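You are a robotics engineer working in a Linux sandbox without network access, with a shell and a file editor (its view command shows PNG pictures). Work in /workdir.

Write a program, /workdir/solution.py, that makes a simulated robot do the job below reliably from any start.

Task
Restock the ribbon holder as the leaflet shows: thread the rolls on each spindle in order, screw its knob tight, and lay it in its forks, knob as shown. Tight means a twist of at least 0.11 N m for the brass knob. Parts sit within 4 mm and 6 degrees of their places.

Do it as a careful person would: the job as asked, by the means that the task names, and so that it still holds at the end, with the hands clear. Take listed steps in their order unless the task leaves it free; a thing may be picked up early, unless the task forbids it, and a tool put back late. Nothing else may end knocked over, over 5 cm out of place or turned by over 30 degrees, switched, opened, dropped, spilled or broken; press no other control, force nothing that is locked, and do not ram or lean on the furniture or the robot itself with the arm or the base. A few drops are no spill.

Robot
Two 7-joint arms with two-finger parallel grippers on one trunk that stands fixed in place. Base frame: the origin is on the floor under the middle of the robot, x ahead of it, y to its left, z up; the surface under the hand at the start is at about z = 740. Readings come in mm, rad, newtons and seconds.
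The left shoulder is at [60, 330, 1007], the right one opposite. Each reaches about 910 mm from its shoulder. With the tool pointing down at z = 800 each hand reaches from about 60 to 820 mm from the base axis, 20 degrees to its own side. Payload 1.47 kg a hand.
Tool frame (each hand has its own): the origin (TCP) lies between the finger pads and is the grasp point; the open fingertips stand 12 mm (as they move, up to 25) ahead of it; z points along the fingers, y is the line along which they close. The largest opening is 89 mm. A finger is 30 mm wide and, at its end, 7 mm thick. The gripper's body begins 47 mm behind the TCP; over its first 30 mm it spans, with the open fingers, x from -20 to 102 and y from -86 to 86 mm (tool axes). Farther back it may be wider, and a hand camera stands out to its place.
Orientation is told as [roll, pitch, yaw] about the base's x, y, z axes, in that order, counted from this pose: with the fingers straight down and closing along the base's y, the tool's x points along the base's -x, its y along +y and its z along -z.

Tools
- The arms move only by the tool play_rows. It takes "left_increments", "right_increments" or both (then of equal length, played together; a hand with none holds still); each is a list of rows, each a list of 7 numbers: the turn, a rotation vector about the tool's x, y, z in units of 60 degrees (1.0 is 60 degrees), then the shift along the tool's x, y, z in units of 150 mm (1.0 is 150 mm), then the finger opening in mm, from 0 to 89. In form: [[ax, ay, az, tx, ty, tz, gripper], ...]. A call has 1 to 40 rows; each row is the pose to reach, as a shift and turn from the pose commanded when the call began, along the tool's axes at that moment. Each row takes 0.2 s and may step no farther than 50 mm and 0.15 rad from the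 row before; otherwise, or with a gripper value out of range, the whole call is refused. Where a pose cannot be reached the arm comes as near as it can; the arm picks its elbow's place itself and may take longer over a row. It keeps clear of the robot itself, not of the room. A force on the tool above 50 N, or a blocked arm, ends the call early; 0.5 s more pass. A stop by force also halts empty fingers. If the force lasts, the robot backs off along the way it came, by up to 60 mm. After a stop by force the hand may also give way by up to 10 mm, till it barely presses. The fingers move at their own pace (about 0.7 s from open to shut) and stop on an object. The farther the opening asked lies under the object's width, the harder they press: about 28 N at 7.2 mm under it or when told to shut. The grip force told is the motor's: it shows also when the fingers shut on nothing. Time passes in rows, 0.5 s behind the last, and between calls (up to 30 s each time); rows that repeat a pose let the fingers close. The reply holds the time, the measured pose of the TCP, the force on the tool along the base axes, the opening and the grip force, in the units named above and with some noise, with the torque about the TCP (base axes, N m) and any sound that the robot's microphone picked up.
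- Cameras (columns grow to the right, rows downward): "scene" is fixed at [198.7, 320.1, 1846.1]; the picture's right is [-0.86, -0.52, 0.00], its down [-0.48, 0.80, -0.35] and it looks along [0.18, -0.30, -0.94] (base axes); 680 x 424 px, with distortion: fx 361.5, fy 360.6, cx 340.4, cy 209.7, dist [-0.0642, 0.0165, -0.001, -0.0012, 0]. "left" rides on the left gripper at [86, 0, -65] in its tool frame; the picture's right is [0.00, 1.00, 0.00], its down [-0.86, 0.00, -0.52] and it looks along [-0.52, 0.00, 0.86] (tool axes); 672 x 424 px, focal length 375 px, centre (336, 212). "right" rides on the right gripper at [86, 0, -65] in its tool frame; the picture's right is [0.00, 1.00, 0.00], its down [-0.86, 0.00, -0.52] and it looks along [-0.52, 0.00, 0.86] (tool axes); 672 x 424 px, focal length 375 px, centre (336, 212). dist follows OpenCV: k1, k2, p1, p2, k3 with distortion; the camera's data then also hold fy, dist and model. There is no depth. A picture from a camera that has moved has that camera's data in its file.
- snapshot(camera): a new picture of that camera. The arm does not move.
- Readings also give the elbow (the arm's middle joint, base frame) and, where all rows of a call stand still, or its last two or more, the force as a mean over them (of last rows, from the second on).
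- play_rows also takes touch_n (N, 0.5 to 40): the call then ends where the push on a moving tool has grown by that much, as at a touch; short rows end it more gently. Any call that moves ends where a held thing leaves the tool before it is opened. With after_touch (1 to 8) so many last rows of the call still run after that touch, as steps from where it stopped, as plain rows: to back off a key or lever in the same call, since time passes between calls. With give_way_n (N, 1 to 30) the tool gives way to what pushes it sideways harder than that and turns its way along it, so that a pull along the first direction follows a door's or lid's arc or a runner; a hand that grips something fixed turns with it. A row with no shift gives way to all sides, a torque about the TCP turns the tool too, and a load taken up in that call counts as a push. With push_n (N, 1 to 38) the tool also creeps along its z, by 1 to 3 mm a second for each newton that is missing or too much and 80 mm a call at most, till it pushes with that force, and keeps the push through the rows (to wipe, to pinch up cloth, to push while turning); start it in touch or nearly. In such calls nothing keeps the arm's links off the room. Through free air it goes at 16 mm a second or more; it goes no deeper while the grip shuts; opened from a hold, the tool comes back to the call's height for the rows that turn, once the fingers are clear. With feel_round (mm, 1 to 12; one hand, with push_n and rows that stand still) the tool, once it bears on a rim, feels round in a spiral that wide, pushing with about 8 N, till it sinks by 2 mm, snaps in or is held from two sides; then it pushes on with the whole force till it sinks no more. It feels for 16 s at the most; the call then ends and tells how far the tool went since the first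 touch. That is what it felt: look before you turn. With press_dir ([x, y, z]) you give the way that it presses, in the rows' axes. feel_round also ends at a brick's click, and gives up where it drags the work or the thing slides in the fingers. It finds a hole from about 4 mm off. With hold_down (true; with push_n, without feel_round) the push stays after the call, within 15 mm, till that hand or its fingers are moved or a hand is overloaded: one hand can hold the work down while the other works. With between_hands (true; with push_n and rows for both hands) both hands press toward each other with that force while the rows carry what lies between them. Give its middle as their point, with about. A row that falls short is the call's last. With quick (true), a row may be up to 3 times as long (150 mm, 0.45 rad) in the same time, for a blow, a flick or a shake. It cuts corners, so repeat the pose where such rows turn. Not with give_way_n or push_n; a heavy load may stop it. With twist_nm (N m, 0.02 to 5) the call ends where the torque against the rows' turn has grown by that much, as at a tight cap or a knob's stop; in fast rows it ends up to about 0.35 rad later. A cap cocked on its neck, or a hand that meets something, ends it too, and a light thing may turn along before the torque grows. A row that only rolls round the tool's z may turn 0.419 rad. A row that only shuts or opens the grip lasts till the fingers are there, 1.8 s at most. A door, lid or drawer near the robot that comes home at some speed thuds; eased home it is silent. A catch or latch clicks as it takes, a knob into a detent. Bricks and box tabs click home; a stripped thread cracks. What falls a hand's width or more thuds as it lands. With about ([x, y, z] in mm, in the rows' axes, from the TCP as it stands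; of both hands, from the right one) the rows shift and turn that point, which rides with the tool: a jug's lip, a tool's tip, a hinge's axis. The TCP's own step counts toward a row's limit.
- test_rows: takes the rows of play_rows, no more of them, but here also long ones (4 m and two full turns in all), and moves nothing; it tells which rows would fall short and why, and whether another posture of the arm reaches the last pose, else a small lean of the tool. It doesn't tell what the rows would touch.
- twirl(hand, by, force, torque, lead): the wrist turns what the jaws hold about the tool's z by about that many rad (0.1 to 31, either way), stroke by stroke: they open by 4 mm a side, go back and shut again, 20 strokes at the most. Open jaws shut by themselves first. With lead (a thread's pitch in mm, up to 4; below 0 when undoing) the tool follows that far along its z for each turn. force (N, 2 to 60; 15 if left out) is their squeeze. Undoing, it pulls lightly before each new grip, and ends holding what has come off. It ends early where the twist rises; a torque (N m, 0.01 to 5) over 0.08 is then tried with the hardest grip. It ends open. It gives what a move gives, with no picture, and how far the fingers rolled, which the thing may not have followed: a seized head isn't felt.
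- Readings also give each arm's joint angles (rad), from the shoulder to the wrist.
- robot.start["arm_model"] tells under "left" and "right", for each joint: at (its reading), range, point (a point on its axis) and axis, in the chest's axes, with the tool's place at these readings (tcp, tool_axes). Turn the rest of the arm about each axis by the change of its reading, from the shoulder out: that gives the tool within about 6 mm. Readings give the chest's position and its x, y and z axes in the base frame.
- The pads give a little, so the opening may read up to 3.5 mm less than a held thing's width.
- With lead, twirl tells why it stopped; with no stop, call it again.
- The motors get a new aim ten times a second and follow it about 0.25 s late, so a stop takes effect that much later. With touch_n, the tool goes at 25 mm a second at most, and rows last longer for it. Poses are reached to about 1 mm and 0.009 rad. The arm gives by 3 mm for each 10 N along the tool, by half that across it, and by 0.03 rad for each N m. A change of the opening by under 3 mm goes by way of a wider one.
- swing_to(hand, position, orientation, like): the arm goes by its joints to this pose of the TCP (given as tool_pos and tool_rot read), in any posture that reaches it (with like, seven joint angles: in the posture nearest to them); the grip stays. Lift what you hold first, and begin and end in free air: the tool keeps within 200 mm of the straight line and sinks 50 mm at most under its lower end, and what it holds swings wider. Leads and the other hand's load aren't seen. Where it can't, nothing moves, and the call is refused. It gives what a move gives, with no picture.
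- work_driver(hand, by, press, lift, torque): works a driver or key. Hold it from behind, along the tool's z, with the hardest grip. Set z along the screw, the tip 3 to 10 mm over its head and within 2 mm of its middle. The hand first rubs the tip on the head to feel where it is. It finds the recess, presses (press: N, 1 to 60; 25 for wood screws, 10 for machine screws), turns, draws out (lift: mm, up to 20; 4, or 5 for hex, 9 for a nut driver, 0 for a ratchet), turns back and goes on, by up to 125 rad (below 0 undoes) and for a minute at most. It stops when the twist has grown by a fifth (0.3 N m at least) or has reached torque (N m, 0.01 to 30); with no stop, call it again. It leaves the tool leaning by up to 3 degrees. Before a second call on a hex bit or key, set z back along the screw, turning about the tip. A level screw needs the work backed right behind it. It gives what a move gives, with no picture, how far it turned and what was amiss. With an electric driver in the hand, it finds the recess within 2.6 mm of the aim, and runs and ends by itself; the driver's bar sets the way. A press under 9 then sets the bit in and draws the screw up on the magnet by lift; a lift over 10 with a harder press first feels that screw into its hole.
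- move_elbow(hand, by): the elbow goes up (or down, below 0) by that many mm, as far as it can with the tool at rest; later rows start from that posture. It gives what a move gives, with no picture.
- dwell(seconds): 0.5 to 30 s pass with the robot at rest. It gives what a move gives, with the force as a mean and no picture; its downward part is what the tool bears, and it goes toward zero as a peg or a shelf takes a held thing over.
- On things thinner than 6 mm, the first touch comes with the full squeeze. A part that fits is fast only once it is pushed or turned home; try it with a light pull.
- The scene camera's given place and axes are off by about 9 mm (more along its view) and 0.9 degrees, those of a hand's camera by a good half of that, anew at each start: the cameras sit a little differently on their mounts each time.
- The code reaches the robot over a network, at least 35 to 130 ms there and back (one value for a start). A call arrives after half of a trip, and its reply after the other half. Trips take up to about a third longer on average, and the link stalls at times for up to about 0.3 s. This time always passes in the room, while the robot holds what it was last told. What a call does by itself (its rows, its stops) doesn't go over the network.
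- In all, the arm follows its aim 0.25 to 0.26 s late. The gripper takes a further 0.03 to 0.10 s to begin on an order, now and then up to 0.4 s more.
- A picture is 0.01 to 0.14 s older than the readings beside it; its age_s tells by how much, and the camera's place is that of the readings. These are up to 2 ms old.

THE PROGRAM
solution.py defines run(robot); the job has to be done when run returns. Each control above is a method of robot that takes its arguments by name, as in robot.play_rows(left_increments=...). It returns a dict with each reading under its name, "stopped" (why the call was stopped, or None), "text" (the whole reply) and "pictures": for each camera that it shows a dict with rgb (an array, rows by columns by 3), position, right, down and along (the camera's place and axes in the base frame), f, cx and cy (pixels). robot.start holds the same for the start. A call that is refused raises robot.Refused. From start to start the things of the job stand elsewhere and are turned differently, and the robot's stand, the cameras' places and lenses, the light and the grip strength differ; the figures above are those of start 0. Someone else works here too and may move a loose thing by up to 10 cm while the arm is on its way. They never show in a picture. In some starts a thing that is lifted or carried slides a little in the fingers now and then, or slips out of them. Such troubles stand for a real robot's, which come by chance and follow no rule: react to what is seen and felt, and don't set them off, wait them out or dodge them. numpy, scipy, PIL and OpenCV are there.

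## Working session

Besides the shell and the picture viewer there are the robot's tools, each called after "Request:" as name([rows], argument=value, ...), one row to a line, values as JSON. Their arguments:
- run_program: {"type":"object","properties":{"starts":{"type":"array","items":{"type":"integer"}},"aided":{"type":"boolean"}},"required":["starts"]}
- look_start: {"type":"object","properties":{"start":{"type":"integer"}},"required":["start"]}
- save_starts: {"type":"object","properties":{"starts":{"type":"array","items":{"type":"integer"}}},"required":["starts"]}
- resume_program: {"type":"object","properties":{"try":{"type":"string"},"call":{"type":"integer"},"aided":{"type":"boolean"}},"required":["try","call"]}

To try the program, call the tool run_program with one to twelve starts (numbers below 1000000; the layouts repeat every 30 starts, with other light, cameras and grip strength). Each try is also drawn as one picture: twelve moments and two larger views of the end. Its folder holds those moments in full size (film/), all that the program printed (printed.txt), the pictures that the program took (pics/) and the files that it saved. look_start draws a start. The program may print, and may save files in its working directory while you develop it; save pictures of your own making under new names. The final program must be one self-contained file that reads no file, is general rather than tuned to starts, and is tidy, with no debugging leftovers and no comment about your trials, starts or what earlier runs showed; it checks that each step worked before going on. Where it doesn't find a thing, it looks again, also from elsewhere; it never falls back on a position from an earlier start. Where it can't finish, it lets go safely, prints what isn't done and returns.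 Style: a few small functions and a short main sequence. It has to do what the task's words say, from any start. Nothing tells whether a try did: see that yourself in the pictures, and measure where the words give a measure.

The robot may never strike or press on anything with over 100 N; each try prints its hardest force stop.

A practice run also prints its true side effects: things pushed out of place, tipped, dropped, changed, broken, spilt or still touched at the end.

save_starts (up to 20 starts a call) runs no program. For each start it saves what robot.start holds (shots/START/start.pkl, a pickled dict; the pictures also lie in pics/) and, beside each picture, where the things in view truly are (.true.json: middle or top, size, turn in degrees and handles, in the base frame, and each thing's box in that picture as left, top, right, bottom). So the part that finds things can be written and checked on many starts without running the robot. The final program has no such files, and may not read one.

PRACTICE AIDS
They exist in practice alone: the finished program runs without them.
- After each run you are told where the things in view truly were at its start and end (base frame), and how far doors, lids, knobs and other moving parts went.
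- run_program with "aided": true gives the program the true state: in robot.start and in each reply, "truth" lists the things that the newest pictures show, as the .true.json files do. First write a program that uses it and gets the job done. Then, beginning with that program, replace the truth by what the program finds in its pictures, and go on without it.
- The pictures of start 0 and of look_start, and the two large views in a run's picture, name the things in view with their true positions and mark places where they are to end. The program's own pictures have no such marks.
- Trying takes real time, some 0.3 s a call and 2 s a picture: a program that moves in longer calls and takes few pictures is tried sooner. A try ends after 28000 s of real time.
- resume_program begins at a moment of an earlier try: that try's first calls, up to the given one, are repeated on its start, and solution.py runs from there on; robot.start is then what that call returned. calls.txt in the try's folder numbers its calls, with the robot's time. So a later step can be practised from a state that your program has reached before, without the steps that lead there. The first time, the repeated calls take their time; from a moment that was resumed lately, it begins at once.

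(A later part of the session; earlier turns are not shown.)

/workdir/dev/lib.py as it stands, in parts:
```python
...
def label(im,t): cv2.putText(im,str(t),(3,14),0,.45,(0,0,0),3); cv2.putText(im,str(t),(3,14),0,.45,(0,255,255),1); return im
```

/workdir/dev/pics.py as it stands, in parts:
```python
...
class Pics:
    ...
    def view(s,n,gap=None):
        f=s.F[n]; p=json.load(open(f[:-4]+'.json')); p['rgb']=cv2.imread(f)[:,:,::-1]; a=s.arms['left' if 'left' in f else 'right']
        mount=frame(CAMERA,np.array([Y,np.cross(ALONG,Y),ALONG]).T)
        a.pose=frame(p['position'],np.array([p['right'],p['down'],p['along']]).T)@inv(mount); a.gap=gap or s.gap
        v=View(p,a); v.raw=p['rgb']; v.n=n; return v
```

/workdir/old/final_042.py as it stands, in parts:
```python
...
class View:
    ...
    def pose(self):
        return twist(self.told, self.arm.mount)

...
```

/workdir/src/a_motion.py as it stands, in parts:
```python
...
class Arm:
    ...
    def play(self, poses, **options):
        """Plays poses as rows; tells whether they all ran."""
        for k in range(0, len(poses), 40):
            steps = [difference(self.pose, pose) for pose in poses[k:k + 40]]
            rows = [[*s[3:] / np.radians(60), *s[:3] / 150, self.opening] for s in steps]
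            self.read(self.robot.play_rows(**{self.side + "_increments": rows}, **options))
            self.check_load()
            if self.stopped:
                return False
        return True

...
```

View /workdir/runs/042_start165/film.png

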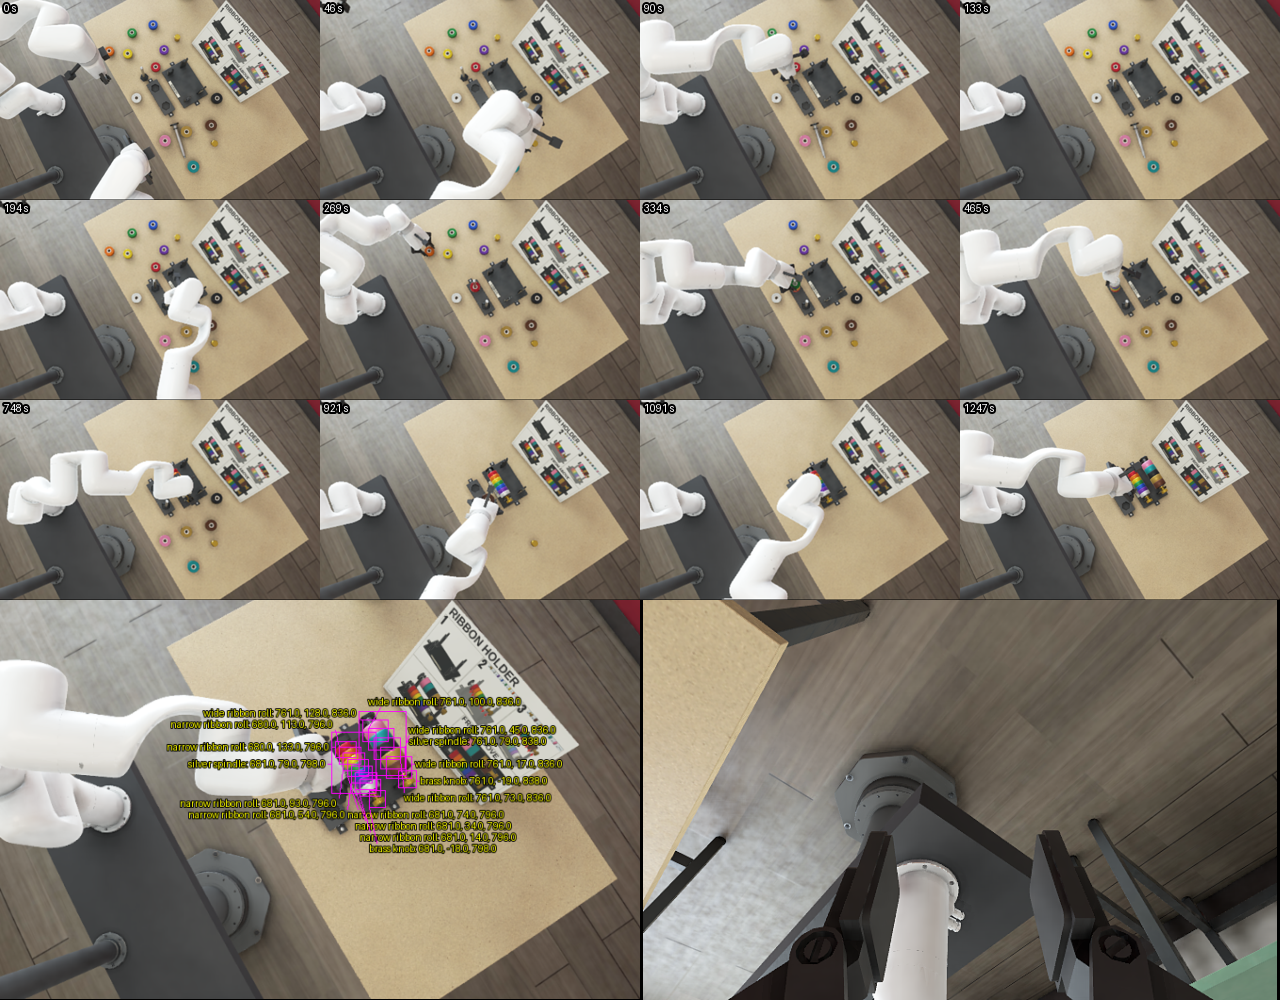

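```bash
cd /workdir; grep -n "twirl" runs/042_start165/calls.txt; n=$(grep twirl runs/042_start165/calls.txt | head -1 | cut -d' ' -f1); sed -n "$n,$((n+85))p" runs/042_start165/calls.txt | sed 's/ s / /; s/play_rows/p/' | tr '\n' ';'; ls runs/042_start165/film
```

```text
249:249 544.3 s twirl
250:250 605.0 s twirl
251:251 639.3 s twirl
478:478 1091.4 s twirl
479:479 1153.5 s twirl
480:480 1186.9 s twirl
249 544.3 twirl;250 605.0 twirl;251 639.3 twirl;252 640.8 p;253 642.1 p;254 648.5 p;255 651.6 p;256 653.0 p;257 654.6 p;258 659.3 p;259 659.3 snapshot;260 660.3 p;261 661.3 p;262 662.5 p;263 663.4 p;264 664.4 p;265 665.8 p;266 667.6 p;267 668.6 p;268 670.0 p;269 671.0 p;270 671.9 p;271 672.8 p;272 673.7 p;273 674.9 p;274 675.9 p;275 676.8 p;276 677.8 p;277 678.7 p;278 680.2 p;279 681.1 p;280 682.4 p;281 683.5 p;282 684.5 p;283 685.5 p;284 686.6 p;285 687.5 p;286 688.7 p;287 690.1 p;288 691.0 p;289 692.0 p;290 692.9 p;291 693.9 p;292 694.8 p;293 695.8 p;294 697.3 p;295 698.2 p;296 703.1 p;297 705.3 p;298 706.4 p;299 707.8 p;300 710.2 p;301 713.1 p;302 714.4 p;303 716.0 p;304 721.1 p;305 721.2 snapshot;306 726.2 p;307 729.0 p;308 730.2 p;309 731.5 p;310 734.1 p;311 737.0 p;312 739.0 p;313 740.6 p;314 745.8 p;315 745.8 snapshot;316 747.0 p;317 747.9 p;318 748.9 p;319 753.0 p;320 754.9 p;321 756.1 p;322 757.0 p;323 759.7 p;324 760.6 p;325 761.6 p;326 762.5 p;327 764.2 p;328 766.3 p;329 767.3 p;330 768.2 p;331 769.4 p;332 770.7 p;333 775.5 p;334 776.8 p;00_0s.png
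01_46s.png
02_90s.png
03_133s.png
04_194s.png
05_269s.png
06_334s.png
07_465s.png
08_748s.png
09_921s.png
10_1091s.png
11_1247s.png
```

```bash
cd /workdir; cat > solution.py <<'EOF'
import numpy as np, cv2
def run(robot):
    print('\n'.join(l for l in robot.start['text'].split('\n') if not l.startswith(('right', 'chest'))))
    ims = [robot.snapshot(camera=c)['pictures'][c]['rgb'][:, :672, ::-1] for c in ('left', 'scene')]
    cv2.imwrite('both.png', np.hstack(ims))
EOF
```

```text
(no output)
```

Request:
resume_program(try="042_start165", call=266)

```text
start 165: the program ran to its end; ended at 668 s after 2 calls; force stops 1, the hardest at 50 N; side effects: ribbon roll04 is still touched; ribbon roll05 is still touched; ribbon roll06 is still touched; picture: runs/043_start165/film.png
truly, at the start (base frame, mm): silver spindle middle [551.0, 209.0, 831.0], turned -164.0 degrees; narrow ribbon roll middle [631.0, 225.0, 750.0], turned -105.0 degrees; narrow ribbon roll middle [460.0, 435.0, 750.0], turned -99.0 degrees; narrow ribbon roll middle [539.0, 369.0, 750.0], turned 82.0 degrees; narrow ribbon roll middle [620.0, 465.0, 750.0], turned 165.0 degrees; narrow ribbon roll middle [746.0, 446.0, 750.0], turned 148.0 degrees; narrow ribbon roll middle [721.0, 286.0, 750.0], turned 38.0 degrees; narrow ribbon roll middle [458.0, 130.0, 750.0], turned -178.0 degrees; silver spindle middle [536.0, -174.0, 753.0], turned 164.0 degrees; wide ribbon roll middle [473.0, -136.0, 754.0], turned 101.0 degrees; wide ribbon roll middle [528.0, -319.0, 754.0], turned 178.0 degrees; wide ribbon roll middle [818.0, -89.0, 754.0], turned -147.0 degrees; wide ribbon roll middle [590.0, -153.0, 754.0], turned 93.0 degrees; wide ribbon roll middle [716.0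, -191.0, 754.0], turned 117.0 degrees; brass knob middle [819.0, 307.0, 756.0], turned -60.0 degrees; brass knob middle [681.0, -277.0, 756.0], turned -108.0 degrees
truly, at the end (base frame, mm): silver spindle middle [682.0, 103.0, 827.0], turned -178.0 degrees; narrow ribbon roll middle [680.0, 153.0, 836.0], turned 170.0 degrees; narrow ribbon roll middle [680.0, 133.0, 831.0], turned 166.0 degrees; narrow ribbon roll middle [681.0, 112.0, 827.0], turned -7.0 degrees; narrow ribbon roll middle [683.0, 72.0, 824.0], turned -148.0 degrees; narrow ribbon roll middle [684.0, 53.0, 820.0], turned 1.0 degrees; narrow ribbon roll middle [685.0, 33.0, 815.0], turned -162.0 degrees; silver spindle middle [570.0, 15.0, 835.0], turned 29.0 degrees; wide ribbon roll middle [473.0, -136.0, 754.0], turned 101.0 degrees; wide ribbon roll middle [528.0, -319.0, 754.0], turned 178.0 degrees; wide ribbon roll middle [818.0, -89.0, 754.0], turned -147.0 degrees; wide ribbon roll middle [590.0, -153.0, 754.0], turned 93.0 degrees; wide ribbon roll middle [716.0, -191.0, 754.0], turned 117.0 degrees; brass knob middle [688.0, 7.0, 812.0], turned 18.0 degrees; brass knob middle [681.0, -277.0, 756.0], turned -108.0 degrees; leaflet middle [993.0, 45.0, 873.0], turned -84.0 degrees
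t: 667.6
left_tool_pos: [682.9, 55.0, 828.8]
left_tool_rot: [-0.176, -0.192, 1.621]
left_force: [0.1, 2.2, -3.2]
left_wrist_torque: [-0.06, -0.01, -0.01]
left_finger_gap: 51.6
left_finger_force: 27.7
left_joint angles: [0.644, 0.853, -0.237, 1.239, -0.089, 1.011, -1.002]
left_elbow: [270.9, 185.8, 1160.5]
left joints allow a turn about the tool's z of: [2.269, -4.538]
stops so far: 2, the hardest at 50 N
stopped in row 6 (left hand): the force on the tool changed by as much as was asked; the commanded pose now lies on the row's line, as far along as the tool got
```

```bash
cd /workdir; cp old/final_042.py solution.py; cd dev; cat > g10.py <<'EOF'
from pics import *
r=Pics('042_start165',52); print(r.cell.bench[:3,3])
b=cv2.imread(glob.glob('/workdir/runs/043*/both.png')[0])
montage([label(r.view(n).raw[:,:,::-1].copy(),n) for n in (259,315)]+[label(b[:,:672].copy(),266),label(b[:,672:].copy(),266)],'m.png',2,1)
for n in 259,305,315: r.view(n); print(n,r.arms['left'].pose[:3,3],np.round(r.arms['left'].pose[:3,:3].T,2).tolist())
EOF
python3 g10.py
```

```text
[569.6  70.5 740. ]
259 [677.   63.6 829.1] [[0.03, -0.98, -0.18], [-0.98, 0.01, -0.17], [0.17, 0.18, -0.97]]
305 [676.9  63.1 829.4] [[0.04, -0.98, -0.17], [-0.98, -0.0, -0.18], [0.18, 0.18, -0.97]]
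315 [677.6  63.2 832.7] [[0.04, -0.98, -0.18], [-0.98, -0.01, -0.18], [0.18, 0.18, -0.97]]
```

View /workdir/dev/m.png

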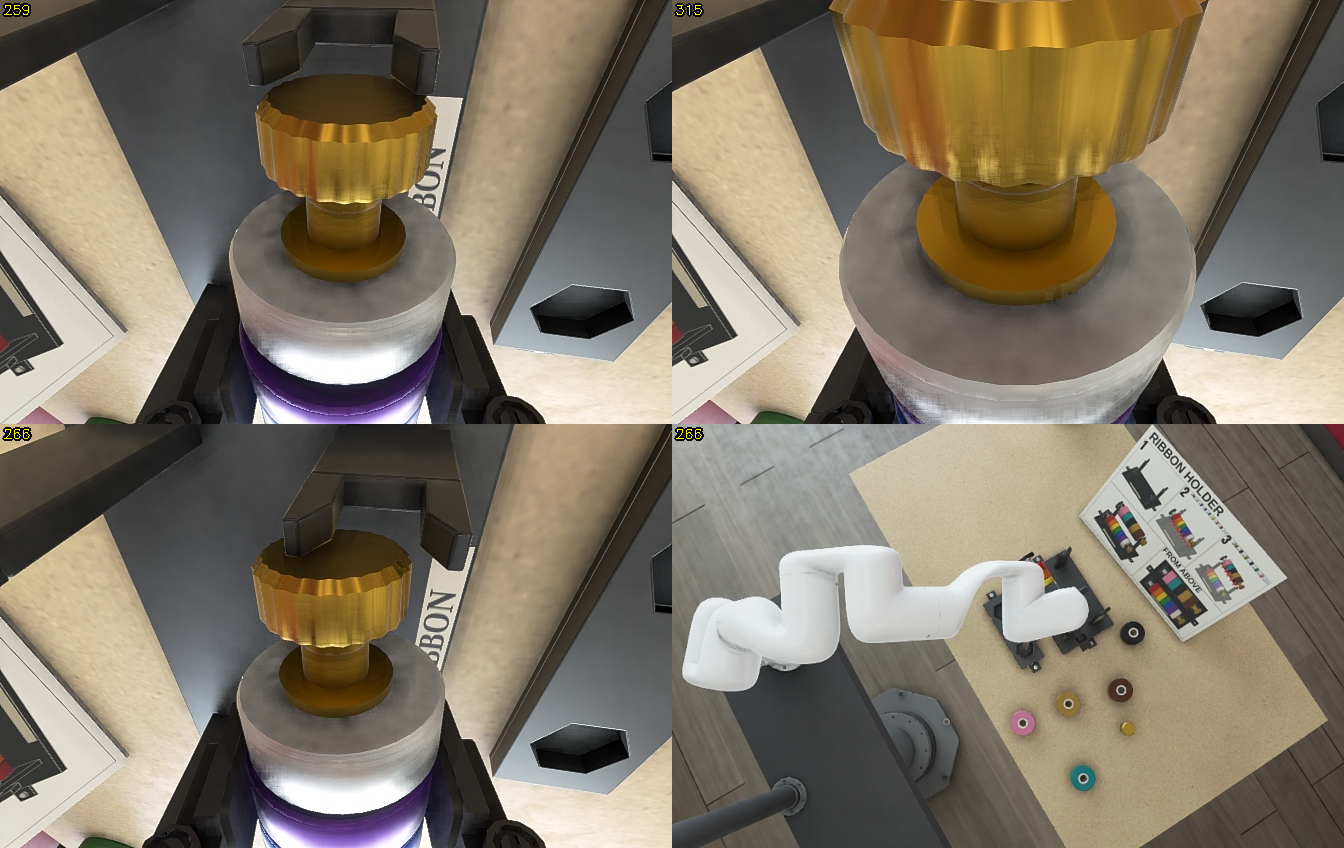

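```bash
cd /workdir; cmp solution.py runs/042_start166/solution.py && echo "identical to the tested file"; python3 -m py_compile solution.py && echo compiles; grep -nE "^import|^from|open\(|pickle|truth|imwrite" solution.py; grep -n "#" solution.py | grep -v -- "-----" | cut -c1-170
```

```text
identical to the tested file
compiles
3:import cv2
4:import numpy as np
5:from scipy.optimize import least_squares
6:from scipy.spatial.transform import Rotation as Rot
95:HEEL = np.array([0, 0, -247.0])  # the wrist lies beside this point of the tool's axis, on the elbow's side
126:        self.load = self.in_hand = None  # the part held, and its pose in the tool frame
127:        self.mount, self.table_tint, self.bench = np.zeros(6), None, None  # as this arm's camera finds them
354:# The leaflet's rolls from the hex head on; colours are shares of a roll's white core.
362:# Each part as cylinders along its z: radius, from, to.
367:# Bands along a long part: their look, radius and place.
526:    if name == "knob":  # glare pales the brass, but brightens it
636:# Its frame lies on the table under the middle of the socket block, with x toward the holder.
642:FORK_Y, FORK_PLAY = 84, 4  # a spindle in its forks can slide this far either way
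643:FORKS_MIDDLE = 100.25  # measured along a spindle, from its hex head
711:# Viewpoints for the left arm, mirrored for the right: the bench's x and y, distance and heading.
877:CLEAR_Z = 985  # at this height the fingers pass over a standing spindle
878:# For each kind of part: the height on it of the fingers' lowest corner, how far the fingertips reach
879:# past its axis, and the tilts of the hand, best first, with which it can be put in place.
882:# For a part that has fallen or stands badly: the tilts with which it is set upright, those with which it is
883:# turned round as it lies, and how far the grip may be moved along it and back from it.
1434:    tight = "torque asked for" in str(arm.stopped) and stack.turned > 25  # a cocked knob jams in its first turns
1495:    if whole.standing:  # lifted by a roll, the spindle sinks until its knob bears on the rolls
1498:    if 0 < place(arm.in_hand, SHOULDER * Z)[0] < 80:  # the knob is in the camera's view
```

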